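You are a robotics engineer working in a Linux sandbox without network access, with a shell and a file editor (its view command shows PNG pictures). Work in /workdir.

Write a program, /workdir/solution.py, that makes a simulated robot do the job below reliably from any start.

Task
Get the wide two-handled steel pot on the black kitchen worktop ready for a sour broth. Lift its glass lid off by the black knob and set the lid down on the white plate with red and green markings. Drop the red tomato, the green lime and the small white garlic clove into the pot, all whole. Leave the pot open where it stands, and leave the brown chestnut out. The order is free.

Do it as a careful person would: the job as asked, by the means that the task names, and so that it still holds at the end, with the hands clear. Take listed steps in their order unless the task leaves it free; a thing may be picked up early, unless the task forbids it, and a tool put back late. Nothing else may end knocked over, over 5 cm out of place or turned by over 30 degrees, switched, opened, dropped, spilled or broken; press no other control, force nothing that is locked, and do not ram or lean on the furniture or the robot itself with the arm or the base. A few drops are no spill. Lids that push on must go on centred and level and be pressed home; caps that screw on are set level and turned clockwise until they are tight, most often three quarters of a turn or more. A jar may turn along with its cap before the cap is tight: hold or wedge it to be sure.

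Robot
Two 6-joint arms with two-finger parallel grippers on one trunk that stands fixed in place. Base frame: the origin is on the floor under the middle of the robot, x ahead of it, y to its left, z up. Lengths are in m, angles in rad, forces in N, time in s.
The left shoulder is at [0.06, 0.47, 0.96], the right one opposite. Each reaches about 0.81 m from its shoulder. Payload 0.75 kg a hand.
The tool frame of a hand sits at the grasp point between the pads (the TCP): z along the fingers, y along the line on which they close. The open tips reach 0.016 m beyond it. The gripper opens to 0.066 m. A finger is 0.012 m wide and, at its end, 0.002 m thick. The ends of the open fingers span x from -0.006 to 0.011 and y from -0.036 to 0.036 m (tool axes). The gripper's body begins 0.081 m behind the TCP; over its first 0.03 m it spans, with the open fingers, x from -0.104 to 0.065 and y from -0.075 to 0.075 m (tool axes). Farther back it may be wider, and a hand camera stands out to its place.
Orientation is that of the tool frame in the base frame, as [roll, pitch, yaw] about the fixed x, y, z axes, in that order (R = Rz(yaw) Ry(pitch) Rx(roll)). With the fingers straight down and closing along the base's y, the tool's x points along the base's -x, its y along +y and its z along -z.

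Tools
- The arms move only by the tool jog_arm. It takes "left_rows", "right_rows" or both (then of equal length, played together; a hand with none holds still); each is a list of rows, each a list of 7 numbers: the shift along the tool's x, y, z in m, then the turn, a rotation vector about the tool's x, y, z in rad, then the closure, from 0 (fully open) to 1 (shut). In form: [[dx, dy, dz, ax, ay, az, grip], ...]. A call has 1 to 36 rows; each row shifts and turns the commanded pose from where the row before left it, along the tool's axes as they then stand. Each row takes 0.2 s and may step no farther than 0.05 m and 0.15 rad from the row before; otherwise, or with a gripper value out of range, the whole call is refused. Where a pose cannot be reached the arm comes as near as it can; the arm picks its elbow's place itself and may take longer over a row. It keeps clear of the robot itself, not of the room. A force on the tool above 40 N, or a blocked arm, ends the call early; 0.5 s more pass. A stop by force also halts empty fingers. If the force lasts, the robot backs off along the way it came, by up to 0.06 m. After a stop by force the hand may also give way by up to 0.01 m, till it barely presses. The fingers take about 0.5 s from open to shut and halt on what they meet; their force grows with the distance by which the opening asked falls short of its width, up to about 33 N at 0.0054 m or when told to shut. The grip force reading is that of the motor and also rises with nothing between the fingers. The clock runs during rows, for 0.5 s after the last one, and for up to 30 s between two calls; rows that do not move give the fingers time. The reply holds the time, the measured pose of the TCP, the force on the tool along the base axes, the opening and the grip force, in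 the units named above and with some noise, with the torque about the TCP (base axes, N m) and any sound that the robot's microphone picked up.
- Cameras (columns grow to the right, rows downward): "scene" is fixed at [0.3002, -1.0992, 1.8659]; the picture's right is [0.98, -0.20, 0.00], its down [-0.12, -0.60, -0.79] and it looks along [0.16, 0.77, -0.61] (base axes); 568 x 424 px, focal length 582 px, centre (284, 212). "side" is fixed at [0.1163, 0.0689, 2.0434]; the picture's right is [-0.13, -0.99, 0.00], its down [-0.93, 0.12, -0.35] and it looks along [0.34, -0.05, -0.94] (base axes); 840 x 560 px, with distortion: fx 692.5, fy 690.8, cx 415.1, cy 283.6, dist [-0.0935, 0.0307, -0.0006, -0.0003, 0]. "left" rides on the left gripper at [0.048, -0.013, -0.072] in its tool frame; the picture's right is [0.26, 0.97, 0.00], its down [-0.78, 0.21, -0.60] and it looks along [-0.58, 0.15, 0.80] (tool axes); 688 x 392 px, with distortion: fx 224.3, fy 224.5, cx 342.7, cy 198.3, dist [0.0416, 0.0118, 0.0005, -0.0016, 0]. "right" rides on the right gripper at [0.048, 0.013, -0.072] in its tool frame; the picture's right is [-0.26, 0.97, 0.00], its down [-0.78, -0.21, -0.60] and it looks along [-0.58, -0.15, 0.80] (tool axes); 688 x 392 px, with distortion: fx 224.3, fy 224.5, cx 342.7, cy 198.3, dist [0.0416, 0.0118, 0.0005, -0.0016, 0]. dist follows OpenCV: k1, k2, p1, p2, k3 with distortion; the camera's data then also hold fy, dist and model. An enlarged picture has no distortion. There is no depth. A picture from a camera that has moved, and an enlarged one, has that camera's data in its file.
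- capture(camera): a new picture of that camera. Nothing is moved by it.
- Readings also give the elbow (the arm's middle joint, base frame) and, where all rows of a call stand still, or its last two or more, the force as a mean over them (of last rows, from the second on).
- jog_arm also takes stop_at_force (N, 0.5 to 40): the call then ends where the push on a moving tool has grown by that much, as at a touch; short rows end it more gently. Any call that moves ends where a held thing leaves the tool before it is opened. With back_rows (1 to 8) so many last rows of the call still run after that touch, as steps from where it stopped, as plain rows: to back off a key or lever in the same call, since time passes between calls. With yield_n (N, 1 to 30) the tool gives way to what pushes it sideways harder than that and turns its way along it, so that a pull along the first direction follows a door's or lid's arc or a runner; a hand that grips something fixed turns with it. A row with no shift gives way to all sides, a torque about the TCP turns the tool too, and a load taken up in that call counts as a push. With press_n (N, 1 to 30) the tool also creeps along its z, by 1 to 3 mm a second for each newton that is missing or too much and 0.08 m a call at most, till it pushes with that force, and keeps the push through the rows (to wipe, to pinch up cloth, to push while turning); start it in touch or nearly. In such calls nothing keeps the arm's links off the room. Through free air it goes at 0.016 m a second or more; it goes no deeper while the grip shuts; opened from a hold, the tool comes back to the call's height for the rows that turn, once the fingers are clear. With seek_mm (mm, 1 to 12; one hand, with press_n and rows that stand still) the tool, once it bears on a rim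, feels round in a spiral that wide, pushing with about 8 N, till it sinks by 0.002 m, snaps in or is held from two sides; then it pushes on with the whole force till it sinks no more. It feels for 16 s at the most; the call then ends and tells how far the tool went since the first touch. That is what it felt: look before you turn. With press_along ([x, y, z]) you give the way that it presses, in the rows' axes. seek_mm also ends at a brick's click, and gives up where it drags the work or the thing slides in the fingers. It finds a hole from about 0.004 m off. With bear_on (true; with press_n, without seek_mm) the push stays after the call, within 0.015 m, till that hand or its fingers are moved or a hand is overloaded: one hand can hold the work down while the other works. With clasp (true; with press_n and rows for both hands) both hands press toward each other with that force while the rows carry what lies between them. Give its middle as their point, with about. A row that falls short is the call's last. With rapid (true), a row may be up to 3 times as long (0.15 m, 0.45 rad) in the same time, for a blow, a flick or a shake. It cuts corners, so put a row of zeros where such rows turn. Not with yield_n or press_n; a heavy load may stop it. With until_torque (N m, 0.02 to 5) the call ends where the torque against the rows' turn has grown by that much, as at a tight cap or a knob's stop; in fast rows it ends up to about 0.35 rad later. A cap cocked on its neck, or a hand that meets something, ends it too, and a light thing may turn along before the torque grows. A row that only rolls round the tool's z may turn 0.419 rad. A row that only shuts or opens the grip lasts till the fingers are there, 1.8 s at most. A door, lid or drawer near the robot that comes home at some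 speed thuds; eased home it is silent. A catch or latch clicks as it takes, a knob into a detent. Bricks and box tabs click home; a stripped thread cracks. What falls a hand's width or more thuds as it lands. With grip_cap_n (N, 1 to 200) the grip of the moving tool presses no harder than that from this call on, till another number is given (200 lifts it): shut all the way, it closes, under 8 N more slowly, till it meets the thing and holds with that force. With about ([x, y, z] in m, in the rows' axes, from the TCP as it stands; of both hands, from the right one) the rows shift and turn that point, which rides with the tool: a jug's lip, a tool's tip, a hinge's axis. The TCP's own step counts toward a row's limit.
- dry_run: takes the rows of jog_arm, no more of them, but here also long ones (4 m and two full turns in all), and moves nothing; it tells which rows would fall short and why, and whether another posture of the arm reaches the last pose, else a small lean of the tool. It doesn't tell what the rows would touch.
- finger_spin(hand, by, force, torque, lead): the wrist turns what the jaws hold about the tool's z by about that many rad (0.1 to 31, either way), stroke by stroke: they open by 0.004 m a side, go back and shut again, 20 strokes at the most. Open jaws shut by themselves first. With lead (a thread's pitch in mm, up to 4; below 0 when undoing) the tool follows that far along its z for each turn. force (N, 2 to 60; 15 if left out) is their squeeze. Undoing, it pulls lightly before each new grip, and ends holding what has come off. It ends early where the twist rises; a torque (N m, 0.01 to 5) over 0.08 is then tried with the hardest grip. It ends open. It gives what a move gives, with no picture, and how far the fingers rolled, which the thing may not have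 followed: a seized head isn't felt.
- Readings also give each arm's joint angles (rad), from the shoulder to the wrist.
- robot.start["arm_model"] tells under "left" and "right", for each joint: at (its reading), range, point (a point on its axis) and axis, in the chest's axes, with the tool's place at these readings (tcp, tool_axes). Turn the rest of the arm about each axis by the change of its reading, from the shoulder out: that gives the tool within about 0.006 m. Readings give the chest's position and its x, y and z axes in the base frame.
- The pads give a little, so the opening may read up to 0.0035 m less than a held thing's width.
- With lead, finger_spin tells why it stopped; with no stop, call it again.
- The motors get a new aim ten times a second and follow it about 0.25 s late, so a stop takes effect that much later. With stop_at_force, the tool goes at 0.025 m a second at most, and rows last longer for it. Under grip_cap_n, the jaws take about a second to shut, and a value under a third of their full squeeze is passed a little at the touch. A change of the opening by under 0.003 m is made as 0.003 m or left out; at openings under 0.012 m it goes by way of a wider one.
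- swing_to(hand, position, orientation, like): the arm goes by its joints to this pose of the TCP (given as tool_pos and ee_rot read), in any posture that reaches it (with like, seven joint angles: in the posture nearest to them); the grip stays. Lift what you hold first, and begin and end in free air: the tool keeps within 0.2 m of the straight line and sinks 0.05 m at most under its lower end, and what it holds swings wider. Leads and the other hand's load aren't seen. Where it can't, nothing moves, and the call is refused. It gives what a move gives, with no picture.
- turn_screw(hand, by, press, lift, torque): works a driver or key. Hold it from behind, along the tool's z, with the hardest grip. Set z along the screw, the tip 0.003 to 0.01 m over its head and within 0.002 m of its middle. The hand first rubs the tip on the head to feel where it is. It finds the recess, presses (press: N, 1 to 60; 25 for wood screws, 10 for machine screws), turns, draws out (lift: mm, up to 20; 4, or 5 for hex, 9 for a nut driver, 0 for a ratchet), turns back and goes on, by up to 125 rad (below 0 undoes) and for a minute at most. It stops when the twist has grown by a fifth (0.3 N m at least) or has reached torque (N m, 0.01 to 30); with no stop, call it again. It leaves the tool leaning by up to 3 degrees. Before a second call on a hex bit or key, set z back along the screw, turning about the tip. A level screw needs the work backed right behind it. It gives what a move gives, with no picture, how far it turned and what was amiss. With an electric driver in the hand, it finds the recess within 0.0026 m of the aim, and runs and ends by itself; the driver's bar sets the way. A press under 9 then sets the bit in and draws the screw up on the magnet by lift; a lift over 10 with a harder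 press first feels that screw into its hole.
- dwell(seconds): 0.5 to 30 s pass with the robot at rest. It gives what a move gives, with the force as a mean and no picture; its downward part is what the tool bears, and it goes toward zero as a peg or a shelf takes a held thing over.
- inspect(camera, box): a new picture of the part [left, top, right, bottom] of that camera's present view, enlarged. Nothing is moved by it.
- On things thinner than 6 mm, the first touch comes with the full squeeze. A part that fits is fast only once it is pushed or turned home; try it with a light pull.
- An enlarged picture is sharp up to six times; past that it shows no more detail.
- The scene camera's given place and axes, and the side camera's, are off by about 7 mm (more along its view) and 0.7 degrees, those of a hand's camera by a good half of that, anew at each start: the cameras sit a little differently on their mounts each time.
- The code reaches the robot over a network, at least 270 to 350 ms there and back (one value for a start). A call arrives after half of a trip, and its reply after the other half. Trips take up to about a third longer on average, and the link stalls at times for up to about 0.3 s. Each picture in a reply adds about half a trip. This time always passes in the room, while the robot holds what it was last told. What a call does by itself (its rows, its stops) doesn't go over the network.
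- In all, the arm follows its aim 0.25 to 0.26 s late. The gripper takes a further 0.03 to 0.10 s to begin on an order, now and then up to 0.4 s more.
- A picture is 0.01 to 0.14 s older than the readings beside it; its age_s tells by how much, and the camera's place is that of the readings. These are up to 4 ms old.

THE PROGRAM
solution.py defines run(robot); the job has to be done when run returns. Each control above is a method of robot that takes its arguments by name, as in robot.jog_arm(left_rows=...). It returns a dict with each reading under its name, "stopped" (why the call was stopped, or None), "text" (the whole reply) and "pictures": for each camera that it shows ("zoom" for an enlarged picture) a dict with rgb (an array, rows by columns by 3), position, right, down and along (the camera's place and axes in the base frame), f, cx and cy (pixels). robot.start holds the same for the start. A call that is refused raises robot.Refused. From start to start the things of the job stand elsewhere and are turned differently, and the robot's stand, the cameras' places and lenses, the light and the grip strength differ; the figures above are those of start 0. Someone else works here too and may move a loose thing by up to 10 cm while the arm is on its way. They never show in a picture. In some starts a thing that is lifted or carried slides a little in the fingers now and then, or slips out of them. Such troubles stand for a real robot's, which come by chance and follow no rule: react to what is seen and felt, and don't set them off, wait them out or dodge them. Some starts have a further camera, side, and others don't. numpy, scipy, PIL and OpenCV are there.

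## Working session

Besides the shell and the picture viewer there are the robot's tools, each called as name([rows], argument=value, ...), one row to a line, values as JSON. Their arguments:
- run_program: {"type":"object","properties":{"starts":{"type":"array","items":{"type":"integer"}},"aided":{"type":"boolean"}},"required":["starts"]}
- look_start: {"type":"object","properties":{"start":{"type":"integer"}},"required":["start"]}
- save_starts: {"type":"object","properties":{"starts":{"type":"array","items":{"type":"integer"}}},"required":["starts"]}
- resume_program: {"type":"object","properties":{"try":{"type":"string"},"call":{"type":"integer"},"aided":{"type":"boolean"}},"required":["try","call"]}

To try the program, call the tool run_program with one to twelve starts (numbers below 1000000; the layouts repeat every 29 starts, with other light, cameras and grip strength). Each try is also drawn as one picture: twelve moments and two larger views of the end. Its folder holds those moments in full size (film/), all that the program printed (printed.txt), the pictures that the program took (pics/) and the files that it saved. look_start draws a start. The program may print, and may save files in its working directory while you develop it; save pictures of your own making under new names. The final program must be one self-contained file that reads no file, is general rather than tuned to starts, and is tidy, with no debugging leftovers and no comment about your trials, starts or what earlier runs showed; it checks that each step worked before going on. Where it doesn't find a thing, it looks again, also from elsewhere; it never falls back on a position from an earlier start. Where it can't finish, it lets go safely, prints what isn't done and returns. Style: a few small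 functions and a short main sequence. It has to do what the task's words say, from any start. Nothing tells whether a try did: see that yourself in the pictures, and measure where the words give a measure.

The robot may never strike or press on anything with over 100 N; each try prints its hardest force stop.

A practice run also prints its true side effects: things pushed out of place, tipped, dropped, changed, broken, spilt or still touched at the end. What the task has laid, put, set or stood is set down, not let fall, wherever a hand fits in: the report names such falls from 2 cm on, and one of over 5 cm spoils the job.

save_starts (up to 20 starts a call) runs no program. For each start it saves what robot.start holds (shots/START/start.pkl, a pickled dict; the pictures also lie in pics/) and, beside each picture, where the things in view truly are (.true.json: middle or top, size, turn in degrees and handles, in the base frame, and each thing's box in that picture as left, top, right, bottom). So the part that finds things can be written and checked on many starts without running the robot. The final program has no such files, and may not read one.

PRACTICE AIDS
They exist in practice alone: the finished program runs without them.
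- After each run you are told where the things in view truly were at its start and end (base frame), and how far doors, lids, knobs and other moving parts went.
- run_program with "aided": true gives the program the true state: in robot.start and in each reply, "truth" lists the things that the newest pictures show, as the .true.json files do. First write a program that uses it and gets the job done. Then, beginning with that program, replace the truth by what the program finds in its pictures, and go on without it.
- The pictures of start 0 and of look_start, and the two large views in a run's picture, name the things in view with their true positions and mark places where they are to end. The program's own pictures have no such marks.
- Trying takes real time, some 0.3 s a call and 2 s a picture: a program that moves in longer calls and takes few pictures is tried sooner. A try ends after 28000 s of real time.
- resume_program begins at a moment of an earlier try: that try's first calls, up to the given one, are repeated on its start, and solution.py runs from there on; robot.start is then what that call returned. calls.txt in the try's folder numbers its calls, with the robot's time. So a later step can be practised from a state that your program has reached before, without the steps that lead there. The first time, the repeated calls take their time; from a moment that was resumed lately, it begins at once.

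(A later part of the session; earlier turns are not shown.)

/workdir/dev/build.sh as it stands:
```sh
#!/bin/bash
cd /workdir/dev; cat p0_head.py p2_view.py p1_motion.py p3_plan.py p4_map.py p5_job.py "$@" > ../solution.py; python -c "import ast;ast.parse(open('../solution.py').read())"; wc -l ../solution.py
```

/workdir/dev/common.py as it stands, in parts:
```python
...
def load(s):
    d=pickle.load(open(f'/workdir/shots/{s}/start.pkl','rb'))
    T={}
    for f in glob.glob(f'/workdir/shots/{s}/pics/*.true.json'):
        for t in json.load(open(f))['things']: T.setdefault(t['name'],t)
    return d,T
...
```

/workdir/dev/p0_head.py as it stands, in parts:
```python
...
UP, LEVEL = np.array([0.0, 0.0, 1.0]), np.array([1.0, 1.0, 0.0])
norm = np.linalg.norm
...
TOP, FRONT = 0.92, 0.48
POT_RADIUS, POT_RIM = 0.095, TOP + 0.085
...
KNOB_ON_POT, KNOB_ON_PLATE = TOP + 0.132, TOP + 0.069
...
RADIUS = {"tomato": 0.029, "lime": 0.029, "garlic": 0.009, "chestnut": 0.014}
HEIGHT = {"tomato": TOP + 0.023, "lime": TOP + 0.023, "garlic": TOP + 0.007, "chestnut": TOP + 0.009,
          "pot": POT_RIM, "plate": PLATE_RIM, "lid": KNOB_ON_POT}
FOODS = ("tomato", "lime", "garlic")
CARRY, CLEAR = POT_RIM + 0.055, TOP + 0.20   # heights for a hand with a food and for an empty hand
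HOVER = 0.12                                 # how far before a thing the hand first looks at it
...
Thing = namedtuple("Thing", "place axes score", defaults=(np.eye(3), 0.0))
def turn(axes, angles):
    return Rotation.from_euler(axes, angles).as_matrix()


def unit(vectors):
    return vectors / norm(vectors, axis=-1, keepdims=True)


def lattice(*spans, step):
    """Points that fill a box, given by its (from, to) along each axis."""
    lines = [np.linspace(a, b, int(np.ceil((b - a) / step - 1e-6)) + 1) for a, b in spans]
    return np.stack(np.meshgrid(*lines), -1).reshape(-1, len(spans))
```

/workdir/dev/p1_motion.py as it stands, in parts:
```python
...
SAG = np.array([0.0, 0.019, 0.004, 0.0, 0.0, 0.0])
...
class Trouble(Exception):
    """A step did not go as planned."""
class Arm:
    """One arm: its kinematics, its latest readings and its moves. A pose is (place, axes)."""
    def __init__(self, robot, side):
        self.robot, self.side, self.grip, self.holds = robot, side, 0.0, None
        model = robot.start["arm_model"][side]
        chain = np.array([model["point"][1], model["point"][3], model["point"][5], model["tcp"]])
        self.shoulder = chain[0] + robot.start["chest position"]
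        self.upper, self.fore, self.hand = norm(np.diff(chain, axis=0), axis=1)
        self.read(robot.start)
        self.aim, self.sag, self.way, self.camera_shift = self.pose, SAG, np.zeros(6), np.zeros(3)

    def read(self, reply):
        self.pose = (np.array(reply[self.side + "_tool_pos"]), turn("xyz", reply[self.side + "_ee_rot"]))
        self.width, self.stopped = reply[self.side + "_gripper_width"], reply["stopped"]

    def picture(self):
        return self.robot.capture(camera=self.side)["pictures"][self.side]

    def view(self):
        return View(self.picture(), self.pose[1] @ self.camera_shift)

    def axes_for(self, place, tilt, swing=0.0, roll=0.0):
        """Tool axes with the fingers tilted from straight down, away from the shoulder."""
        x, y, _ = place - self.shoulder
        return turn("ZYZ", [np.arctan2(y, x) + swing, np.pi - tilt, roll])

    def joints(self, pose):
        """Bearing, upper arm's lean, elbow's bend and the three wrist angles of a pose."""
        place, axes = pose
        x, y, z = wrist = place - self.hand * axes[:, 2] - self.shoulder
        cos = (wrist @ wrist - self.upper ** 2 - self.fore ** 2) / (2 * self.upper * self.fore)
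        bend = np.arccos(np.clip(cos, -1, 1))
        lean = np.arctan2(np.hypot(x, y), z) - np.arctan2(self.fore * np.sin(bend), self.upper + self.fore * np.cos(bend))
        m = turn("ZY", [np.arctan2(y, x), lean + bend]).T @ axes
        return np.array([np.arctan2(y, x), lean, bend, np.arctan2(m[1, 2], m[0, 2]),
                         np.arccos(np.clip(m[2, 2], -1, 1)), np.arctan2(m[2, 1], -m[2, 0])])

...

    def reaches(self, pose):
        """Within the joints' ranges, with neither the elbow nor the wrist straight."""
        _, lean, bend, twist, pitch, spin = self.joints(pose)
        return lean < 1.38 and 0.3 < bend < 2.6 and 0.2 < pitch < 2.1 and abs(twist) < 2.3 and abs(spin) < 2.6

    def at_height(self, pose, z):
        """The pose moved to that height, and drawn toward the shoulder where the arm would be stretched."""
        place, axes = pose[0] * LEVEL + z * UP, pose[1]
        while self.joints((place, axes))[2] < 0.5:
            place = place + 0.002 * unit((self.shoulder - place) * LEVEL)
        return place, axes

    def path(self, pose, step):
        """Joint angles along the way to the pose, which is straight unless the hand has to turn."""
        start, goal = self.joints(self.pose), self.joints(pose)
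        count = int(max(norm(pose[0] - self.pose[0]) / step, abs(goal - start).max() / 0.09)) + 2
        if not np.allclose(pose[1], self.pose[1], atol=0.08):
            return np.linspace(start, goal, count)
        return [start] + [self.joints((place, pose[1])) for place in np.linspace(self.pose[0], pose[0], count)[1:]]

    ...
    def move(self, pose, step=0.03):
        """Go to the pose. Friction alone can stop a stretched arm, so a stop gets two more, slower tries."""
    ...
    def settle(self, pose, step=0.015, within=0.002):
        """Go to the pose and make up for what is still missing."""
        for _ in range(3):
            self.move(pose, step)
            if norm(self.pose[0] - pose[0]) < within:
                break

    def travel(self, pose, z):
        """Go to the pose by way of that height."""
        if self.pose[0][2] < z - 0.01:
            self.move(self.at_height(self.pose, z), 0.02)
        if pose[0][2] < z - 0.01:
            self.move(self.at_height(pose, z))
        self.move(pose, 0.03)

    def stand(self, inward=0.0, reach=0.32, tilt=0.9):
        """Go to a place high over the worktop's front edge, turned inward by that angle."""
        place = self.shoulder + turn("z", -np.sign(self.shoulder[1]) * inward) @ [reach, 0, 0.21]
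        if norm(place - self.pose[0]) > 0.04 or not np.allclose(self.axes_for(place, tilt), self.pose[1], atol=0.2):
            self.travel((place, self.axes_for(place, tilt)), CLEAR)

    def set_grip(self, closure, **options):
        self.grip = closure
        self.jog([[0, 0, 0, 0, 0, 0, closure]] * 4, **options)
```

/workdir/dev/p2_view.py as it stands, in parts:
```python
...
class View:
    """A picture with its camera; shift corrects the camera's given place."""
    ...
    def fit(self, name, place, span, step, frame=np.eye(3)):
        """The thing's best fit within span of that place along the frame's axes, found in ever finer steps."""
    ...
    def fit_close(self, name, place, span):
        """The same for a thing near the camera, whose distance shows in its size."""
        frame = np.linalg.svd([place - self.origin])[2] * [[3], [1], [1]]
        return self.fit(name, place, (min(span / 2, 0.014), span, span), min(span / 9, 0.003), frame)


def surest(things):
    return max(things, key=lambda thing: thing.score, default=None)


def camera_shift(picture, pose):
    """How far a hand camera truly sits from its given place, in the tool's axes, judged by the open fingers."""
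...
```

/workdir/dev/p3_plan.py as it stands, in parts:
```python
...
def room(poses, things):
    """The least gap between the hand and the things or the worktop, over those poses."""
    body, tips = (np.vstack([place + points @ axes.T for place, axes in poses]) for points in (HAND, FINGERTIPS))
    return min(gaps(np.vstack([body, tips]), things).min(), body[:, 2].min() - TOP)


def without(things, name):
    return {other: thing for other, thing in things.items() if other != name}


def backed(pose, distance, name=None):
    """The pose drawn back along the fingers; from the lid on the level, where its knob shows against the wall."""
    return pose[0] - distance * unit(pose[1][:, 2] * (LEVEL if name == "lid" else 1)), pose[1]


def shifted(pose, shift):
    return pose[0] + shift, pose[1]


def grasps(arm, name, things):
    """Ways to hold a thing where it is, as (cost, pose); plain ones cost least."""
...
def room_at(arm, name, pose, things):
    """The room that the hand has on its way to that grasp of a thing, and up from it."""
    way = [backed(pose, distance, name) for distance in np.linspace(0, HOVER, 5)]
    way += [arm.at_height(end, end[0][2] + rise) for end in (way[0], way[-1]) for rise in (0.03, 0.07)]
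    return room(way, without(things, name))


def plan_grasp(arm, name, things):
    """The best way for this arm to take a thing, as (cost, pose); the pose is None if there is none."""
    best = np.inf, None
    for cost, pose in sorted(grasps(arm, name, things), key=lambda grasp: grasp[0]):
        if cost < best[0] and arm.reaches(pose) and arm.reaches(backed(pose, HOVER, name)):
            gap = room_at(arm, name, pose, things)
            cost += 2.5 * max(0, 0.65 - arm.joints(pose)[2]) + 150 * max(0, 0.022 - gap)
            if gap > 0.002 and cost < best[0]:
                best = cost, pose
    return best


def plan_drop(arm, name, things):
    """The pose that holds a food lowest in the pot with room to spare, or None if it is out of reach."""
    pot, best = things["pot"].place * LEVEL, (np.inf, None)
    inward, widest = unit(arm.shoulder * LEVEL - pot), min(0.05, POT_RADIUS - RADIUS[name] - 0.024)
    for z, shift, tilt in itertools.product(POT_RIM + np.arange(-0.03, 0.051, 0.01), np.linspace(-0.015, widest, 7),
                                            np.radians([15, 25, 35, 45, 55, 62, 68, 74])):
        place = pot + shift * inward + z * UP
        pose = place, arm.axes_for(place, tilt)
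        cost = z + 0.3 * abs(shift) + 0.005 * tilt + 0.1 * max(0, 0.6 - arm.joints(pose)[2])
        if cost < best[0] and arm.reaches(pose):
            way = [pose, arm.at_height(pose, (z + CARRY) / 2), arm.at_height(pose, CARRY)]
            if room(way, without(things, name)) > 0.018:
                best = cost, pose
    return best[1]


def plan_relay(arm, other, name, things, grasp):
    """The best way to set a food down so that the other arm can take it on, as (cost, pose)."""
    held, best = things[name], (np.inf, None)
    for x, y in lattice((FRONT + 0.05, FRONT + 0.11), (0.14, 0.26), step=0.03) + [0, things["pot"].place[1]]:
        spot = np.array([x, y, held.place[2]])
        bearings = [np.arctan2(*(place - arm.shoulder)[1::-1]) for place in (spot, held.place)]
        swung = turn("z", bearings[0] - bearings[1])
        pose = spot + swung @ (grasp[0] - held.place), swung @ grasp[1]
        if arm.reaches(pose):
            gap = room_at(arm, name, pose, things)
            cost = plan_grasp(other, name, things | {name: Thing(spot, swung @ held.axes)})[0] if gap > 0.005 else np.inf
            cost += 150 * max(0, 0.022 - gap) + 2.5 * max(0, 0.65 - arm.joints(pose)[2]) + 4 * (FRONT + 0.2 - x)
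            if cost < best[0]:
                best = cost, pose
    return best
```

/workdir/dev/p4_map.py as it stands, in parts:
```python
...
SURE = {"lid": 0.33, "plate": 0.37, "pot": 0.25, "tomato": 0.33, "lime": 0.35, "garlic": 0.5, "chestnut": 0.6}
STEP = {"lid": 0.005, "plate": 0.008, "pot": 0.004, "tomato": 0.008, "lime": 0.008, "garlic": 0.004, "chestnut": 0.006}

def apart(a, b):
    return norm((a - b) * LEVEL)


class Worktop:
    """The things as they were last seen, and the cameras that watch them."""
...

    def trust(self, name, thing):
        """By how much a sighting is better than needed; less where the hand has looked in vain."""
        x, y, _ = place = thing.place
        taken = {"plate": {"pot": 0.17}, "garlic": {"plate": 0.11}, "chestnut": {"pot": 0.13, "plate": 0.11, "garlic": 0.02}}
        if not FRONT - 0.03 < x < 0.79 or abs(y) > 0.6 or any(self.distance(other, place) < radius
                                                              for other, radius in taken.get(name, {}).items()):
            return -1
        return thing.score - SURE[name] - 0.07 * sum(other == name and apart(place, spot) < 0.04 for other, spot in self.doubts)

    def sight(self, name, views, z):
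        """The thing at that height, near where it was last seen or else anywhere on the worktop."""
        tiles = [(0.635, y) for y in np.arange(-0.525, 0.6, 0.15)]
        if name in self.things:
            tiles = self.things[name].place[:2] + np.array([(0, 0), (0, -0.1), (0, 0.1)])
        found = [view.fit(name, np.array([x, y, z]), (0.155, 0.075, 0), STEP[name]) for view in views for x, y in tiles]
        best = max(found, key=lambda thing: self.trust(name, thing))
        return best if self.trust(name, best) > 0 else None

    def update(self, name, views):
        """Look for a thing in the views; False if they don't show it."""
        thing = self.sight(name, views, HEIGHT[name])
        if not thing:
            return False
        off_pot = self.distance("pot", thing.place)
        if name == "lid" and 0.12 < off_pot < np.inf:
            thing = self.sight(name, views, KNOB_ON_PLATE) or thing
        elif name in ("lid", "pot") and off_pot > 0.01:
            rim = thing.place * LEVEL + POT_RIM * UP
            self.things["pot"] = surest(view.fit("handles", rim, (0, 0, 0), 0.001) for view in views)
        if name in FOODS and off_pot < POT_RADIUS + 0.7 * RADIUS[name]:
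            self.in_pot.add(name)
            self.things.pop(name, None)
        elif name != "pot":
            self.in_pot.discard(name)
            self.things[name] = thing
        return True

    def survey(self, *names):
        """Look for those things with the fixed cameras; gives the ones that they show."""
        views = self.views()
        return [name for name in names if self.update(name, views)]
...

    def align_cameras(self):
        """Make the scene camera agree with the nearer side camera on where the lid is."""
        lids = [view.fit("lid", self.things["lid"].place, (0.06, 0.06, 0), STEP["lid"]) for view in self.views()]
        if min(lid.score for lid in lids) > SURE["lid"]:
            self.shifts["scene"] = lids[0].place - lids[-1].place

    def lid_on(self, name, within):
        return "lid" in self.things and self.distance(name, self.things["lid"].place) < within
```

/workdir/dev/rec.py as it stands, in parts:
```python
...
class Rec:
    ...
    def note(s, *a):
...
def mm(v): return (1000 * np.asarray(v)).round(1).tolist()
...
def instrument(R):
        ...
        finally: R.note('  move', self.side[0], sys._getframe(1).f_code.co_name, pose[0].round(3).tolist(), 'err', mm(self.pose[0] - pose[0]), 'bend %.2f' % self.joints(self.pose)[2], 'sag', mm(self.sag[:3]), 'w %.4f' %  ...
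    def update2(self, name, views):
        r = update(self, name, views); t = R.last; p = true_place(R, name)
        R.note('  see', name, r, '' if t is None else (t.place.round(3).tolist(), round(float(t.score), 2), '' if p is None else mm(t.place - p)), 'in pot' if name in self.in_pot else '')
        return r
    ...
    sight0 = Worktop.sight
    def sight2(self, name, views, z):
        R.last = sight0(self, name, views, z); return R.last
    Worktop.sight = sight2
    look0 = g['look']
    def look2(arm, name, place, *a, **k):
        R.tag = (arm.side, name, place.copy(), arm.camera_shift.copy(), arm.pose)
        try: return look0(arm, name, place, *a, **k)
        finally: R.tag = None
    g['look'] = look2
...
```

```bash
cd /workdir/dev; export OMP_NUM_THREADS=1 OPENBLAS_NUM_THREADS=1; python - <<'E'
s=open('p1_motion.py').read()
s=s.replace('''        self.read(robot.start)
        self.aim, self.sag, self.way, self.camera_shift = self.pose, SAG, np.zeros(6), np.zeros(3)
''','''        self.offset, self.camera_shift, self.sag, self.way = np.zeros(3), np.zeros(3), SAG, np.zeros(6)
        self.read(robot.start)
        self.aim = self.pose
''')
s=s.replace('''np.array(reply[self.side + "_tool_pos"]), turn''','''reply[self.side + "_tool_pos"] - self.offset, turn''')
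s=s.replace('''        return View(self.picture(), self.pose[1] @ self.camera_shift)
''','''        return View(self.picture(), self.pose[1] @ self.camera_shift - self.offset)

    def allow_for(self, error):
        """From now on allow for the hand finding things that far from where the fixed cameras see them."""
        self.offset, self.shoulder = self.offset + error, self.shoulder - error
        self.pose, self.aim = shifted(self.pose, -error), shifted(self.aim, -error)
''')
s=s.replace('''    def reaches(self, pose):''','''    def reaches(self, pose, least_bend=0.3):''').replace("0.3 < bend < 2.6","least_bend < bend < 2.6")
open('p1_motion.py','w').write(s)

s=open('p3_plan.py').read()
s=s.replace("POT_RIM + np.arange(-0.03, 0.051, 0.01)","POT_RIM + np.arange(0, 0.051, 0.01)")
s=s.replace("        if cost < best[0] and arm.reaches(pose):\n            way = [pose, arm.at_h","        if cost < best[0] and arm.reaches(pose, 0.4):\n            way = [pose, arm.at_h")
s=s.replace("        if arm.reaches(pose):\n            gap = room_at","        if arm.reaches(shifted(pose, 0.03 * UP), 0.4):\n            gap = room_at")
open('p3_plan.py','w').write(s)

s=open('p4_map.py').read()
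a=s.index('    def trust('); b=s.index('    def align_cameras')
s=s[:a]+'''    def trust(self, name, thing):
        """By how much a sighting is better than needed; less where the hand has looked in vain."""
        x, y, _ = place = thing.place
        if not FRONT - 0.03 < x < 0.77 or abs(y) > 0.6 or any(self.distance(other, place) < least
                                                              for other, least in NEVER_NEAR.get(name, {}).items()):
            return -1
        doubts = sum(other == name and apart(place, spot) < 0.04 for other, spot in self.doubts)
        doubts += name in self.in_pot and self.distance("pot", place) > POT_RADIUS
        return thing.score - SURE[name] - 0.07 * doubts

    def sight(self, name, views, z, near):
        """The thing at that height, near where it was last seen or else anywhere on the worktop."""
        tiles = [(0.615, y) for y in np.arange(-0.525, 0.6, 0.15)]
        if near:
            tiles = self.things[name].place[:2] + np.array([(0, 0), (0, -0.1), (0, 0.1)])
        found = [view.fit(name, np.array([x, y, z]), (0.145, 0.075, 0), STEP[name]) for view in views for x, y in tiles]
        best = max(found, key=lambda thing: self.trust(name, thing))
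        return best if self.trust(name, best) > 0 else None

    def update(self, name, views, near=False):
        """Look for a thing in the views. While the pot is shut, it goes by its lid."""
        if name == "pot" and (name not in self.things or self.lid_on("pot", 0.03)):
            return
        thing = self.sight(name, views, HEIGHT[name], near or name == "pot")
        off_pot = self.distance("pot", thing.place) if thing else np.nan
        if name == "lid" and 0.12 < off_pot < np.inf:
            thing = self.sight(name, views, KNOB_ON_PLATE, near)
        elif name in ("lid", "pot") and off_pot > 0.01:
            rim = thing.place * LEVEL + POT_RIM * UP
            self.things["pot"] = surest(view.fit("handles", rim, (0, 0, 0), 0.001) for view in views)
        if name in FOODS and off_pot < POT_RADIUS:
            self.in_pot.add(name)
            self.things.pop(name, None)
        elif thing and name != "pot":
            self.things[name] = thing

    def survey(self, names, near=False):
        """Look for those things with the fixed cameras."""
        views = self.views()
        for name in names:
            self.update(name, views, near)

    def missing(self, name):
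        return name not in self.things and name not in self.in_pot

    def search(self, name):
        """Look for a missing thing with each hand's camera from several places."""
        for arm in self.arms if name in FOODS else self.arms[::-1]:
            for inward, reach in ((0.1, 0.34), (0.6, 0.42), (0.9, 0.48)):
                if self.missing(name):
                    arm.stand(inward, reach, 0.45)
                    self.update(name, [arm.view()])
            arm.stand()

'''+s[b:]
s=s.replace('''

def apart(''','''NEVER_NEAR = {"plate": {"pot": 0.17}, "garlic": {"plate": 0.11}, "chestnut": {"pot": 0.13, "plate": 0.11, "garlic": 0.02}}


def apart(''',1)
open('p4_map.py','w').write(s)
E
cat > p5_job.py <<'E'


# ---------------------------------------------------------------- the job

# For each thing to take: its shape seen from close by, the least score for that, the grip's force, and its width.
TAKE = {"lid": ("knob", 0.3, 30, (0.034, 0.047)), "tomato": ("tomato", 0.3, 10, (0.040, 0.063)),
        "lime": ("lime", 0.33, 10, (0.038, 0.063)), "garlic": ("clove", 0.38, 10, (0.010, 0.025))}
TRIES = 7


def look(top, arm, name, place, span):
    """Find the thing with the hand's own camera, within span of its place, and set the arm's aim by it."""
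    shape, least = TAKE[name][:2]
    thing = arm.view().fit_close(shape, place, span)
    if thing.score < least:
        top.doubts.append((name, place))
        arm.allow_for(-arm.offset)
        raise Trouble(f"the {name} is not where it was seen")
    arm.allow_for(thing.place - place)


def pick(top, arm, name, grasp):
    """Close in on a thing by sight and grip it."""
    place = top.things[name].place
    arm.travel(backed(grasp, HOVER, name), CLEAR)
    top.survey(list(top.things), near=True)
    if top.distance(name, place) > 0.025 or room_at(arm, name, grasp, top.things) < -0.005:
        raise Trouble(f"the {name} or a thing beside it has been moved")
    del top.things[name]
    for span, distance in ((0.05, 0.06), (0.018, 0.033), (0.012, 0.0)):
        look(top, arm, name, place, span)
        if not arm.reaches(grasp, 0.2):
            raise Trouble(f"the {name} lies farther off than it seemed")
        arm.settle(backed(grasp, distance, name), 0.01, 0.003 + 0.1 * distance)
    force, (least, most) = TAKE[name][2:]
    arm.set_grip(1.0, grip_cap_n=force)
    if not least < arm.width < most:
        raise Trouble(f"the fingers missed the {name}")
    arm.holds = name


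def let_go(arm):
    arm.holds = None
    arm.set_grip(0.0)


def set_down(arm, pose):
    """Lower what the hand holds until it rests, let go, and lift the hand off."""
    arm.settle(shifted(pose, 0.02 * UP), within=0.005)
    for depth in (0.006, 0.012, 0.02):
        arm.move(shifted(pose, -depth * UP), 0.004)
        if arm.pose[0][2] > pose[0][2] - depth + 0.003:
            break
    let_go(arm)
    arm.move(arm.at_height(pose, pose[0][2] + 0.05), 0.012)


def carry(top, arm, target, pose, z):
    """Carry the load at that height to above a pose over the target; False if the target has been moved meanwhile."""
    place = top.things[target].place
    arm.settle(arm.at_height(arm.pose, z), 0.012, 0.008)
    arm.move(arm.at_height(pose, z), 0.018)
    top.survey([target], near=True)
    return top.distance(target, place) < 0.015


def move_lid(top, arm, name, grasp):
    """Lift the lid by its knob and set it down on the middle of the plate."""
    knob = top.things[name].place
    pick(top, arm, name, grasp)
    for _ in range(3):
        goal = top.things["plate"].place * LEVEL + KNOB_ON_PLATE * UP
        if carry(top, arm, "plate", shifted(grasp, goal - knob), grasp[0][2] + 0.04):
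            set_down(arm, shifted(grasp, goal - knob))
            top.things[name] = Thing(goal)
            return
    raise Trouble("the plate does not stay in place")


def move_food(top, arm, name, grasp):
    """Drop a food into the pot or, if this arm can't reach the pot, set it down where the other can take it on."""
    food = top.things[name]
    pick(top, arm, name, grasp)
    while pose := plan_drop(arm, name, top.things):
        if carry(top, arm, "pot", pose, CARRY):
            arm.settle(pose, within=0.008)
            let_go(arm)
            top.in_pot.add(name)
            arm.move(arm.at_height(pose, CARRY), 0.015)
            return
    pose = plan_relay(arm, top.other(arm), name, top.things | {name: food}, grasp)[1]
    if pose is None:
        raise Trouble(f"there is no way to the pot for the {name}")
    arm.travel(shifted(pose, 0.03 * UP), TOP + 0.11)
    set_down(arm, pose)
    top.things[name] = food._replace(place=food.place + pose[0] - grasp[0])


def food_steps(top, names):
    """The ways to bring a food on, as (cost, step); those near the pot cost less, to clear the way for the others."""
    for name, arm in itertools.product(names, top.arms):
        cost, grasp = plan_grasp(arm, name, top.things)
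        if grasp and not plan_drop(arm, name, top.things):
            cost += plan_relay(arm, top.other(arm), name, top.things, grasp)[0]
        if cost < np.inf:
            yield cost + 8 * top.distance("pot", top.things[name].place), (move_food, arm, name, grasp)


def next_step(top, tries):
    """Look at the worktop and say what to do next; None when nothing more can be done."""
    top.survey(["lid", "plate", "pot", *FOODS, "chestnut"])
    for name in ("lid", "plate", *FOODS):
        if top.missing(name) and tries[name] < TRIES:
            attempt(top.search, name)
            tries[name] += 3 * top.missing(name)
    if {"lid", "plate"} <= set(top.things) and not top.lid_on("plate", 0.03) and tries["lid"] < TRIES:
        if grasp := plan_grasp(top.arms[1], "lid", top.things)[1]:
            return move_lid, top.arms[1], "lid", grasp
    if "pot" in top.things and not top.lid_on("pot", 0.17):
        steps = food_steps(top, [name for name in FOODS if name in top.things and tries[name] < TRIES])
        return min(steps, key=lambda step: step[0], default=(0, None))[1]


def empty_hand(top, arm, grasp):
    """After trouble: put what is still held back where it was taken, or open the fingers."""
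    if arm.holds and arm.width > 0.008:
        arm.travel(shifted(grasp, 0.03 * UP), max(arm.pose[0][2], grasp[0][2] + 0.04))
        set_down(arm, grasp)
    elif arm.grip:
        if arm.holds in FOODS and top.distance("pot", arm.pose[0]) < POT_RADIUS - 0.02:
            top.in_pot.add(arm.holds)
        let_go(arm)


def attempt(step, *args):
    try:
        step(*args)
    except Trouble as trouble:
        print("Trouble:", trouble)


def run(robot):
    arms, tries = (Arm(robot, "left"), Arm(robot, "right")), Counter()
    for arm in arms:
        arm.stand()
        arm.camera_shift = camera_shift(arm.picture(), arm.pose)
    top = Worktop(robot, arms)
    top.align_cameras()
    while plan := next_step(top, tries):
        step, arm, name, grasp = plan
        tries[name] += 1
        attempt(step, top, arm, name, grasp)
        attempt(empty_hand, top, arm, grasp)
        attempt(arm.stand)
    if not top.lid_on("plate", 0.04):
        print("Not done: the lid is not on the plate.")
    for name in FOODS:
        if name in top.things or name not in top.in_pot:
            print(f"Not done: the {name} is not in the pot.")
E
python - <<'E'
s=open('p4_map.py').read()
a=s.index('    def align_cameras'); b=s.index('    def lid_on')
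s=s[:a]+'''    def align_cameras(self):
        """Make the scene camera agree with the nearer side camera on where the lid is."""
        lids = [self.sight("lid", [view], KNOB_ON_POT, False) for view in self.views()]
        if all(lids) and apart(lids[0].place, lids[-1].place) < 0.06:
            self.shifts["scene"] = lids[0].place - lids[-1].place

    def other(self, arm):
        return self.arms[arm is self.arms[0]]

'''+s[b:]
open('p4_map.py','w').write(s)
s=open('rec.py').read()
s=s.replace('''    def update2(self, name, views):
        r = update(self, name, views); t''','''    def update2(self, name, views, *a):
        R.last = None; r = update(self, name, views, *a); t''').replace("R.note('  see', name, r, ''","R.note('  see', name, 'NONE'")
s=s.replace("def sight2(self, name, views, z):\n        R.last = sight0(self, name, views, z)","def sight2(self, *a):\n        R.last = sight0(self, *a)")
s=s.replace('''    def look2(arm, name, place, *a, **k):
        R.tag = (arm.side, name, place.copy(), arm.camera_shift.copy(), arm.pose)
        try: return look0(arm, name, place, *a, **k)
        finally: R.tag = None''','''    def look2(top, arm, name, place, *a, **k):
        R.tag = (arm.side, name, place.copy(), arm.camera_shift.copy(), arm.pose, arm.offset.copy())
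        try: return look0(top, arm, name, place, *a, **k)
        finally: R.tag = None; R.note('   offset', mm(arm.offset))''')
open('rec.py','w').write(s)
E
cat > t_plan.py <<'E'
from common import *
import time,sys
exec(''.join(open(f).read() for f in ('p0_head.py','p2_view.py','p1_motion.py','p3_plan.py','p4_map.py','p5_job.py')))
class Rb: pass
def things_of(T):
    th={}
    for n,k in dict(tomato='tomato',lime='lime',garlic='garlic clove',pot='steel pot',plate='breakfast plate').items():
        th[n]=Thing(np.array([*T[k]['centre'][:2],HEIGHT[n]]),turn('z',np.radians(T[k]['yaw'])))
    th['lid']=Thing(th['pot'].place*LEVEL+KNOB_ON_POT*UP)
    return th
def desc(a,n,p,th): return '%s%s t%.0f g%.0f b%.2f '%(n[0],a.side[0].upper(),np.degrees(np.arccos(-p[1][2,2])),1000*room_at(a,n,p,th),a.joints(p)[2])
def simulate(s,err=0,rs=None):
    d,T=load(s); r=Rb(); r.start=d; th=things_of(T); t0=time.time(); A=[Arm(r,x) for x in ('left','right')]
    if err:
        common=rs.normal(0,err,3)*LEVEL
        for a in A: a.allow_for(common+rs.normal(0,0.006,3))
    top=Worktop(r,A); top.things=th
    c,p=plan_grasp(A[1],'lid',th); line='%2d '%s+(desc(A[1],'lid',p,th) if p else 'NO LID')
    th['lid']=Thing(th['plate'].place*LEVEL+KNOB_ON_PLATE*UP)
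    for k in range(8):
        todo=[n for n in FOODS if n in th]
        if not todo: break
        st=min(food_steps(top,todo),key=lambda s:s[0],default=(0,None))[1]
        if st is None: line+='| STUCK %s'%todo; break
        _,a,n,p=st; line+='| '+desc(a,n,p,th); dp=plan_drop(a,n,th)
        if dp is None:
            q=plan_relay(a,top.other(a),n,th,p)[1]; th[n]=Thing(th[n].place+q[0]-p[0],q[1]@p[1].T@th[n].axes); line+='RELAY %s '%th[n].place[:2].round(2)
        else: line+='z%.0f b%.2f'%(1000*(dp[0][2]-POT_RIM),a.joints(dp)[2]); del th[n]
    return line+' %.1fs'%(time.time()-t0)
if __name__=='__main__':
  rs=np.random.RandomState(1)
  for s in eval(sys.argv[1]): print(simulate(s,float(sys.argv[2]) if len(sys.argv)>2 else 0,rs),flush=True)
E
./build.sh rec.py; python t_plan.py "range(15)" > /tmp/1 & python t_plan.py "range(15,29)" > /tmp/2; wait; cat /tmp/1 /tmp/2
```

```text
771 ../solution.py
 0 lR t58 g34 b1.25 | tL t50 g24 b0.64 z30 b0.44| lL t32 g35 b0.98 z30 b0.44| gL t32 g30 b1.85 z30 b0.55 2.6s
 1 lR t58 g34 b1.12 | tL t39 g32 b0.73 z30 b0.53| lL t32 g35 b0.69 z30 b0.53| gL t32 g30 b0.74 z30 b0.49 3.5s
 2 lR t58 g34 b1.08 | tL t50 g22 b0.75 z20 b0.56| lL t32 g24 b1.36 z20 b0.56| gL t32 g30 b1.60 z20 b0.63 3.3s
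 3 lR t58 g34 b1.34 | tL t39 g32 b0.67 RELAY [0.53 0.02] | tR t39 g27 b0.66 z0 b0.80| lL t32 g35 b1.02 RELAY [0.53 0.05] | lR t45 g29 b0.66 z0 b0.80| gL t32 g30 b1.52 RELAY [0.53 0.02] | gR t39 g26 b0.72 z0 b0.74 25.2s
 4 lR t58 g34 b0.91 | tR t39 g32 b0.80 z0 b0.64| lL t39 g32 b0.73 RELAY [ 0.53 -0.  ] | lR t39 g32 b0.81 z0 b0.64| gL t32 g30 b0.95 RELAY [0.53 0.  ] | gR t32 g30 b0.64 z0 b0.58 23.5s
 5 lR t58 g34 b0.94 | tL t32 g35 b1.12 z30 b0.60| lL t45 g29 b0.67 z30 b0.60| gL t32 g30 b1.33 z30 b0.66 4.7s
 6 lR t58 g34 b1.25 | tL t39 g32 b0.79 z30 b0.44| lL t32 g35 b1.39 z30 b0.44| gL t32 g30 b1.80 z30 b0.54 3.5s
 7 lR t58 g34 b0.88 | tL t32 g35 b1.20 z40 b0.54| gL t32 g30 b1.26 z30 b0.50| lL t39 g32 b0.69 z40 b0.54 3.6s
 8 lR t58 g34 b0.70 | tL t25 g26 b0.72 RELAY [0.53 0.07] | tR t50 g24 b0.64 z10 b0.58| gL t32 g24 b1.03 RELAY [0.53 0.04] | gR t45 g23 b0.76 z10 b0.62| lL t32 g35 b1.08 RELAY [0.53 0.1 ] | lR t50 g24 b0.33 z10 b0.58 29.3s
 9 lR t58 g34 b0.96 | tL t32 g35 b0.72 z30 b0.64| gL t32 g30 b1.76 z30 b0.61| lL t32 g35 b0.90 z30 b0.64 3.2s
10 lR t58 g34 b1.23 | lL t32 g35 b1.18 z30 b0.51| tL t50 g22 b0.71 z30 b0.51| gL t32 g30 b1.41 z30 b0.60 6.4s
11 lR t58 g34 b1.33 | tR t45 g29 b0.65 z0 b0.79| lL t39 g32 b0.68 RELAY [ 0.53 -0.01] | lR t32 g35 b0.64 z0 b0.79| gL t32 g30 b1.58 RELAY [0.53 0.02] | gR t39 g26 b0.76 z0 b0.72 8.7s
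12 lR t58 g34 b1.28 | tL t32 g35 b0.91 RELAY [0.53 0.04] | tR t45 g25 b0.67 z0 b0.71| gL t32 g30 b1.18 z30 b0.42| lL t32 g35 b0.73 RELAY [0.53 0.07] | lR t50 g24 b0.63 z0 b0.71 20.0s
13 lR t58 g34 b0.72 | tL t32 g22 b0.75 z30 b0.55| lL t32 g35 b1.13 z30 b0.55| gL t32 g30 b1.36 z30 b0.61 2.7s
14 lR t58 g34 b1.05 | tR t39 g22 b0.75 z0 b0.66| lL t32 g35 b0.63 RELAY [0.53 0.  ] | lR t39 g32 b0.65 z0 b0.66| gL t32 g30 b1.51 RELAY [0.53 0.01] | gR t39 g23 b0.83 z0 b0.69 26.9s
15 lR t58 g34 b0.66 | tR t50 g24 b0.52 z10 b0.64| lL t32 g35 b0.70 RELAY [0.53 0.07] | lR t50 g24 b0.62 z10 b0.64| gL t32 g30 b1.77 RELAY [0.53 0.07] | gR t45 g23 b0.55 z10 b0.58 37.6s
16 lR t58 g34 b0.82 | tL t32 g35 b1.22 z10 b0.54| lL t32 g35 b1.19 z10 b0.54| gL t32 g30 b1.16 z20 b0.68 3.6s
17 lR t58 g34 b0.65 | tL t25 g21 b0.69 RELAY [0.53 0.06] | tR t50 g24 b0.73 z10 b0.63| gL t32 g30 b1.29 RELAY [0.53 0.03] | gR t39 g25 b0.70 z10 b0.57| lL t32 g35 b0.99 RELAY [0.53 0.06] | lR t50 g24 b0.70 z10 b0.63 25.1s
18 lR t66 g22 b0.40 | tL t32 g35 b1.45 z10 b0.68| lL t32 g35 b1.11 z10 b0.68| gL t32 g30 b1.36 z10 b0.72 3.2s
19 lR t62 g29 b0.51 | tL t32 g27 b1.18 z10 b0.65| lL t32 g35 b1.20 z10 b0.65| gL t32 g30 b1.22 z10 b0.59 3.3s
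20 lR t58 g34 b1.21 | tL t32 g19 b0.66 z30 b0.57| lL t32 g35 b0.65 z30 b0.57| gL t32 g30 b1.63 z30 b0.54 3.5s
21 lR t58 g34 b1.23 | tL t32 g24 b0.57 z30 b0.53| lL t32 g35 b0.78 z30 b0.53| gL t32 g30 b1.39 z30 b0.50 3.5s
22 lR t58 g34 b1.41 | lR t45 g29 b0.61 z0 b0.59| gL t32 g30 b1.24 RELAY [0.53 0.02] | gR t39 g26 b0.76 z0 b0.62| tR t63 g3 b0.46 z0 b0.59 47.0s
23 lR t58 g34 b1.01 | lL t32 g35 b0.96 z20 b0.70| tL t45 g29 b0.60 z20 b0.70| gL t32 g30 b1.67 z20 b0.66 4.4s
24 lR t58 g34 b0.80 | tL t45 g18 b0.47 RELAY [0.53 0.01] | tR t39 g28 b0.68 z10 b0.71| lL t32 g35 b0.75 RELAY [0.53 0.07] | lR t50 g24 b0.60 z10 b0.71| gL t32 g30 b1.11 RELAY [0.53 0.02] | gR t39 g26 b0.74 z0 b0.54 40.0s
25 lR t62 g29 b0.34 | tL t25 g22 b0.71 z0 b0.55| lL t32 g23 b1.06 z0 b0.55| gL t32 g30 b1.26 z0 b0.60 3.0s
26 lR t60 g32 b0.67 | lL t39 g32 b0.80 RELAY [0.53 0.02] | lR t39 g32 b0.66 z10 b0.59| tL t50 g24 b0.46 RELAY [0.53 0.02] | tR t39 g32 b0.66 z10 b0.59| gL t32 g30 b1.15 RELAY [0.53 0.02] | gR t39 g26 b0.72 z10 b0.64 42.9s
27 lR t58 g34 b0.95 | tL t32 g35 b1.31 z20 b0.63| lL t32 g35 b1.01 z20 b0.63| gL t32 g30 b1.45 z20 b0.77 2.9s
28 lR t62 g29 b0.56 | tL t25 g28 b0.82 z30 b0.67| lL t32 g35 b1.26 z30 b0.67| gL t32 g30 b1.43 z20 b0.51 2.1s
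```

```bash
cd /workdir/dev; export OMP_NUM_THREADS=1 OPENBLAS_NUM_THREADS=1; python - <<'E'
s=open('p1_motion.py').read()
a=s.index('    def reaches('); b=s.index('    def path(')
s=s[:a]+'''    def slack(self, pose):
        """How much farther the arm could stretch in that pose."""
        return self.upper + self.fore - norm(pose[0] - self.hand * pose[1][:, 2] - self.shoulder)

    def reaches(self, pose, slack=0.006):
        """With that much slack, within the joints' ranges, and with the wrist not straight."""
        _, lean, bend, twist, pitch, spin = self.joints(pose)
        return self.slack(pose) > slack and lean < 1.38 and bend < 2.6 and 0.2 < pitch < 2.1 and abs(twist) < 2.3 and abs(spin) < 2.6

    def at_height(self, pose, z):
        """The pose moved to that height, and drawn toward the shoulder where the arm would be stretched."""
        place, axes = pose[0] * LEVEL + z * UP, pose[1]
        while self.slack((place, axes)) < 0.016:
            place = place + 0.002 * unit((self.shoulder - place) * LEVEL)
        return place, axes

'''+s[b:]
open('p1_motion.py','w').write(s)
s=open('p3_plan.py').read()
a=s.index('def plan_grasp(')
s=s[:a]+'''def risk(arm, pose, gap):
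    """What it costs that the arm is stretched in the pose, or that the hand has little room."""
    slack = arm.slack(pose)
    return 40 * max(0, 0.03 - slack) + 150 * max(0, 0.012 - slack) + 150 * max(0, 0.022 - gap)


def plan_grasp(arm, name, things):
    """The best way for this arm to take a thing, as (cost, pose); the pose is None if there is none."""
    best = np.inf, None
    for cost, pose in sorted(grasps(arm, name, things), key=lambda grasp: grasp[0]):
        if cost + risk(arm, pose, 1) < best[0] and arm.reaches(pose, -0.02) and arm.reaches(backed(pose, HOVER, name)):
            gap = room_at(arm, name, pose, things)
            if gap > 0 and cost + risk(arm, pose, gap) < best[0]:
                best = cost + risk(arm, pose, gap), pose
    return best


def plan_drop(arm, name, things):
    """The pose that holds a food low over the pot with room to spare, or None if it is out of reach."""
    pot, best = things["pot"].place * LEVEL, (np.inf, None)
    inward, widest = unit(arm.shoulder * LEVEL - pot), min(0.05, POT_RADIUS - RADIUS[name] - 0.024)
    for z, shift, tilt in itertools.product(POT_RIM + np.arange(0, 0.051, 0.01), np.linspace(-0.015, widest, 7),
                                            np.radians([15, 25, 35, 45, 55, 62, 68, 74])):
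        place = pot + shift * inward + z * UP
        pose = place, arm.axes_for(place, tilt)
        cost = 25 * z + 8 * abs(shift) + 0.1 * tilt + risk(arm, pose, 1)
        if cost < best[0] and arm.reaches(pose, 0.011):
            way = [pose, arm.at_height(pose, (z + CARRY) / 2), arm.at_height(pose, CARRY)]
            if room(way, without(things, name)) > 0.018:
                best = cost, pose
    return best[1]


def plan_relay(arm, other, name, things, grasp):
    """The best way to set a food down so that the other arm can take it on, as (cost, pose)."""
    held, best = things[name], (np.inf, None)
    for x, y in lattice((FRONT + 0.05, FRONT + 0.08), (0.16, 0.28), step=0.025) + [0, things["pot"].place[1]]:
        spot = np.array([x, y, held.place[2]])
        swung = turn("z", bearing(spot - arm.shoulder) - bearing(grasp[1][:, 2]))
        pose = spot + swung @ (grasp[0] - held.place), swung @ grasp[1]
        gap = room_at(arm, name, pose, things)
        cost = risk(arm, pose, gap) + 4 * (FRONT + 0.2 - x)
        if gap > 0.005 and cost < best[0] and arm.reaches(shifted(pose, 0.03 * UP), 0.01):
            cost += plan_grasp(other, name, things | {name: Thing(spot, swung @ held.axes)})[0]
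            best = min(best, (cost, pose), key=lambda plan: plan[0])
    return best
'''
open('p3_plan.py','w').write(s)
s=open('p0_head.py').read()
s=s.replace('''def lattice(''','''def bearing(vector):
    return np.arctan2(vector[1], vector[0])


def lattice(''')
open('p0_head.py','w').write(s)
s=open('p1_motion.py').read()
s=s.replace('''        x, y, _ = place - self.shoulder
        return turn("ZYZ", [np.arctan2(y, x) + swing,''','''        return turn("ZYZ", [bearing(place - self.shoulder) + swing,''').replace("np.arctan2(y, x)","bearing(wrist)").replace("np.arctan2(m[1, 2], m[0, 2])","bearing(m[:, 2])")
open('p1_motion.py','w').write(s)
s=open('p5_job.py').read()
s=s.replace("arm.reaches(grasp, 0.2)","arm.reaches(grasp, 0.002)")
open('p5_job.py','w').write(s)
E
./build.sh rec.py; python t_plan.py "[3,8,12,14,15,17,18,19]" > /tmp/1 & python t_plan.py "[0,4,22,24,25,26,28]" > /tmp/2; wait; cat /tmp/1 /tmp/2
```

```text
781 ../solution.py
 3 lR t58 g34 b1.34 | tL t39 g32 b0.67 RELAY [0.53 0.05] | tR t45 g29 b0.65 z0 b0.80| lL t32 g35 b1.02 RELAY [0.53 0.05] | lR t45 g29 b0.63 z0 b0.80| gL t32 g30 b1.52 RELAY [0.55 0.05] | gR t45 g23 b0.63 z0 b0.74 37.7s
 8 lR t58 g34 b0.70 | tL t25 g26 b0.72 RELAY [0.53 0.06] | tR t50 g24 b0.71 z10 b0.68| gL t32 g24 b1.03 RELAY [0.53 0.06] | gR t45 g23 b0.66 z10 b0.62| lL t32 g35 b1.08 RELAY [0.53 0.06] | lR t50 g24 b0.69 z10 b0.68 34.7s
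12 lR t58 g34 b1.28 | tL t32 g35 b0.91 RELAY [0.54 0.05] | tR t50 g23 b0.65 z0 b0.71| gL t32 g30 b1.18 z30 b0.42| lL t32 g35 b0.73 RELAY [0.53 0.07] | lR t50 g24 b0.60 z0 b0.71 40.2s
14 lR t58 g34 b1.05 | tR t39 g22 b0.75 z0 b0.66| lL t32 g35 b0.63 RELAY [0.53 0.02] | lR t39 g32 b0.65 z0 b0.66| gL t32 g30 b1.51 RELAY [0.55 0.02] | gR t39 g26 b0.65 z0 b0.69 24.4s
15 lR t58 g34 b0.66 | tR t50 g24 b0.52 z10 b0.64| lL t32 g35 b0.70 RELAY [0.53 0.06] | lR t50 g24 b0.57 z10 b0.64| gL t32 g30 b1.77 RELAY [0.53 0.06] | gR t45 g19 b0.64 z10 b0.69 26.1s
17 lR t58 g34 b0.65 | tL t25 g21 b0.69 RELAY [0.53 0.06] | tR t50 g24 b0.68 z10 b0.63| gL t32 g30 b1.29 RELAY [0.53 0.04] | gR t39 g26 b0.59 z10 b0.68| lL t32 g35 b0.99 RELAY [0.53 0.02] | lR t39 g29 b0.64 z10 b0.63 28.7s
18 lR t66 g22 b0.40 | tL t32 g35 b1.45 z10 b0.68| lL t32 g35 b1.11 z10 b0.68| gL t32 g30 b1.36 z10 b0.72 2.1s
19 lR t62 g29 b0.51 | tL t32 g27 b1.18 z10 b0.65| lL t32 g35 b1.20 z10 b0.65| gL t32 g30 b1.22 z10 b0.70 2.0s
 0 lR t58 g34 b1.25 | tL t50 g24 b0.64 z30 b0.44| lL t32 g35 b0.98 z30 b0.44| gL t32 g30 b1.85 z30 b0.55 2.6s
 4 lR t58 g34 b0.91 | tR t39 g32 b0.80 z0 b0.64| lL t39 g32 b0.73 RELAY [ 0.53 -0.01] | lR t32 g30 b0.62 z0 b0.64| gL t32 g30 b0.95 RELAY [0.55 0.01] | gR t39 g26 b0.69 z0 b0.69 30.1s
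22 lR t58 g34 b1.41 | lR t45 g29 b0.61 z0 b0.91| gL t32 g30 b1.24 RELAY [0.55 0.02] | gR t39 g26 b0.65 z0 b0.85| tR t55 g0 b0.56 z0 b0.91 16.7s
24 lR t58 g34 b0.80 | tL t45 g18 b0.47 RELAY [0.53 0.03] | tR t45 g29 b0.75 z10 b0.71| gL t32 g30 b1.11 RELAY [0.53 0.04] | gR t39 g26 b0.64 z10 b0.74| lL t32 g35 b0.75 RELAY [0.53 0.03] | lR t45 g29 b0.74 z10 b0.71 49.7s
25 lR t66 g22 b0.45 | tL t25 g22 b0.71 z10 b0.76| lL t32 g23 b1.06 z10 b0.76| gL t32 g30 b1.26 z0 b0.60 2.6s
26 lR t60 g32 b0.67 | lL t39 g32 b0.80 RELAY [0.54 0.01] | lR t39 g26 b0.62 z10 b0.68| tL t50 g24 b0.46 RELAY [0.54 0.01] | tR t39 g26 b0.62 z10 b0.68| gL t32 g30 b1.15 RELAY [0.55 0.01] | gR t39 g25 b0.69 z10 b0.64 41.1s
28 lR t62 g29 b0.56 | tL t25 g28 b0.82 z30 b0.67| lL t32 g35 b1.26 z30 b0.67| gL t32 g30 b1.43 z30 b0.64 2.1s
```

run_program(starts=[22,25,26], aided=true)

```text
start 22: the program ran to its end; ended at 276 s after 120 calls; force stops 0; side effects: none; picture: runs/011_start22/film.png
truly, at the start (base frame, m): steel pot lid middle [0.585, -0.214, 1.028], turned -90.0 degrees; breakfast plate middle [0.605, -0.479, 0.931], turned -57.0 degrees; tomato middle [0.641, -0.039, 0.944], turned -97.0 degrees; steel pot middle [0.585, -0.214, 0.962], turned 0.0 degrees; lime middle [0.551, 0.033, 0.943], turned 141.0 degrees; garlic clove middle [0.62, 0.32, 0.931], turned -61.0 degrees; gas hob front left knob middle [0.605, 0.625, 0.94], turned to 0.0 degrees (shut 0.0, open 160.0)
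truly, at the end (base frame, m): steel pot lid middle [0.602, -0.474, 0.966], turned -88.0 degrees; breakfast plate middle [0.604, -0.479, 0.931], turned -57.0 degrees; tomato middle [0.623, -0.168, 0.951], turned -104.0 degrees; steel pot middle [0.589, -0.218, 0.962], turned -3.0 degrees; lime middle [0.574, -0.219, 0.947], turned 136.0 degrees; garlic clove middle [0.63, -0.223, 0.931], turned -161.0 degrees; gas hob front left knob middle [0.605, 0.625, 0.94], turned to 0.0 degrees (shut 0.0, open 160.0); dishwasher power button middle [0.509, 0.321, 0.806], slid to -0.0 (shut 0.0, open 0.002); dishwasher program dial middle [0.5, 0.259, 0.812], turned to 0.0 degrees (shut 0.0, open 240.0); oven temperature dial middle [0.507, 0.68, 0.808], turned to 0.0 degrees (shut 0.0, open 260.0)
truly, parts that move: gas hob front left knob turns from 0 (shut) to 160 (open) degrees: 0 at the start, 0 to 0 on the way, 0 at the end; dishwasher power button slides from 0 (shut) to 2 (open) mm: -0 at the start, -0 to -0 on the way, -0 at the end; dishwasher program dial turns from 0 (shut) to 240 (open) degrees: 0 at the start, 0 to 0 on the way, 0 at the end; oven temperature dial turns from 0 (shut) to 260 (open) degrees: 0 at the start, 0 to 0 on the way, 0 at the end; dishwasher start button slides from 0 (shut) to 2 (open) mm: -0 at the start, -0 to -0 on the way, -0 at the end; kitchen top drawer slides from 0 (shut) to 410 (open) mm: 0 at the start, 0 to 0 on the way, 0 at the end; kettle switch turns from 0 (shut) to 14 (open) degrees: 0 at the start, 0 to 0 on the way, 0 at the end; gas hob back left knob turns from 0 (shut) to 160 (open) degrees: 0 at the start, 0 to 0 on the way, 0 at the end
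[call 114 stopped: stopped in row 9 (right hand): the held thing left the tool; the commanded pose is now the]
Trouble: the tomato slipped out of the fingers
calls 120 pictures 51 time 274.5 side

start 25: the program ran to its end; ended at 255 s after 114 calls; force stops 3, the hardest at 40 N; side effects: none; picture: runs/011_start25/film.png
truly, at the start (base frame, m): steel pot lid middle [0.594, 0.045, 1.028], turned -172.0 degrees; breakfast plate middle [0.59, -0.245, 0.931], turned -90.0 degrees; tomato middle [0.622, 0.237, 0.944], turned -83.0 degrees; steel pot middle [0.594, 0.045, 0.962], turned -82.0 degrees; lime middle [0.644, 0.323, 0.943], turned 161.0 degrees; garlic clove middle [0.631, 0.391, 0.931], turned 67.0 degrees; dishwasher start button middle [0.509, 0.277, 0.806], slid to -0.0 (shut 0.0, open 0.002)
truly, at the end (base frame, m): steel pot lid middle [0.593, -0.235, 0.966], turned -170.0 degrees; breakfast plate middle [0.59, -0.245, 0.931], turned -90.0 degrees; tomato middle [0.535, 0.047, 0.953], turned -74.0 degrees; steel pot middle [0.594, 0.037, 0.962], turned -82.0 degrees; lime middle [0.586, 0.048, 0.947], turned 138.0 degrees; garlic clove middle [0.555, 0.013, 0.931], turned -102.0 degrees; dishwasher program dial middle [0.5, 0.559, 0.812], turned to 0.0 degrees (shut 0.0, open 240.0)
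truly, parts that move: dishwasher start button slides from 0 (shut) to 2 (open) mm: -0 at the start, -0 to -0 on the way, -0 at the end; dishwasher program dial turns from 0 (shut) to 240 (open) degrees: 0 at the start, 0 to 0 on the way, 0 at the end; kitchen top drawer slides from 0 (shut) to 410 (open) mm: 0 at the start, 0 to 0 on the way, 0 at the end; kettle switch turns from 0 (shut) to 14 (open) degrees: 0 at the start, 0 to 0 on the way, 0 at the end
[call 21 stopped: stopped in row 2 (right hand): the force on the tool passed its limit at 40 N (the reading]
[call 23 stopped: stopped in row 2 (right hand): the force on the tool passed its limit at 40 N (the reading]
[call 24 stopped: stopped in row 3 (right hand): the force on the tool passed its limit at 40 N (the reading]
Trouble: the tomato is not where it was seen
calls 114 pictures 52 time 253.6 side

start 26: the program ran to its end; ended at 429 s after 182 calls; force stops 0; side effects: tomato on the floor; garlic clove on the floor; garlic clove was dropped, not set down; picture: runs/011_start26/film.png
truly, at the start (base frame, m): steel pot lid middle [0.693, -0.149, 1.028], turned -90.0 degrees; breakfast plate middle [0.642, -0.43, 0.931], turned 137.0 degrees; tomato middle [0.636, 0.022, 0.944], turned -177.0 degrees; steel pot middle [0.693, -0.149, 0.962], turned 0.0 degrees; lime middle [0.634, 0.136, 0.943], turned 153.0 degrees; garlic clove middle [0.654, 0.423, 0.931], turned 114.0 degrees
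truly, at the end (base frame, m): steel pot lid middle [0.639, -0.429, 0.966], turned -90.0 degrees; breakfast plate middle [0.642, -0.43, 0.931], turned 137.0 degrees; tomato middle [-0.007, -0.323, 0.028], turned 32.0 degrees; steel pot middle [0.693, -0.149, 0.962], turned 0.0 degrees; lime middle [0.683, -0.154, 0.947], turned 115.0 degrees; garlic clove middle [0.542, 0.008, 0.008], turned 91.0 degrees; gas hob front left knob middle [0.655, 0.675, 0.94], turned to 0.0 degrees (shut 0.0, open 160.0); dishwasher program dial middle [0.55, 0.309, 0.812], turned to 0.0 degrees (shut 0.0, open 240.0)
truly, parts that move: gas hob front left knob turns from 0 (shut) to 160 (open) degrees: 0 at the start, 0 to 0 on the way, 0 at the end; dishwasher program dial turns from 0 (shut) to 240 (open) degrees: 0 at the start, 0 to 0 on the way, 0 at the end; kitchen top drawer slides from 0 (shut) to 410 (open) mm: 0 at the start, 0 to 0 on the way, 0 at the end; kettle switch turns from 0 (shut) to 14 (open) degrees: 0 at the start, 0 to 0 on the way, 0 at the end; dishwasher start button slides from 0 (shut) to 2 (open) mm: -0 at the start, -0 to -0 on the way, -0 at the end; dishwasher power button slides from 0 (shut) to 2 (open) mm: -0 at the start, -0 to -0 on the way, -0 at the end; gas hob back left knob turns from 0 (shut) to 160 (open) degrees: 0 at the start, 0 to 0 on the way, 0 at the end; oven temperature dial turns from 0 (shut) to 260 (open) degrees: 0 at the start, 0 to 0 on the way, 0 at the end
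Trouble: the tomato is not where it was seen
Trouble: the garlic is not where it was seen
Not done: the tomato is not in the pot.
Not done: the garlic is not in the pot.
calls 182 pictures 78 time 428.9 side
```

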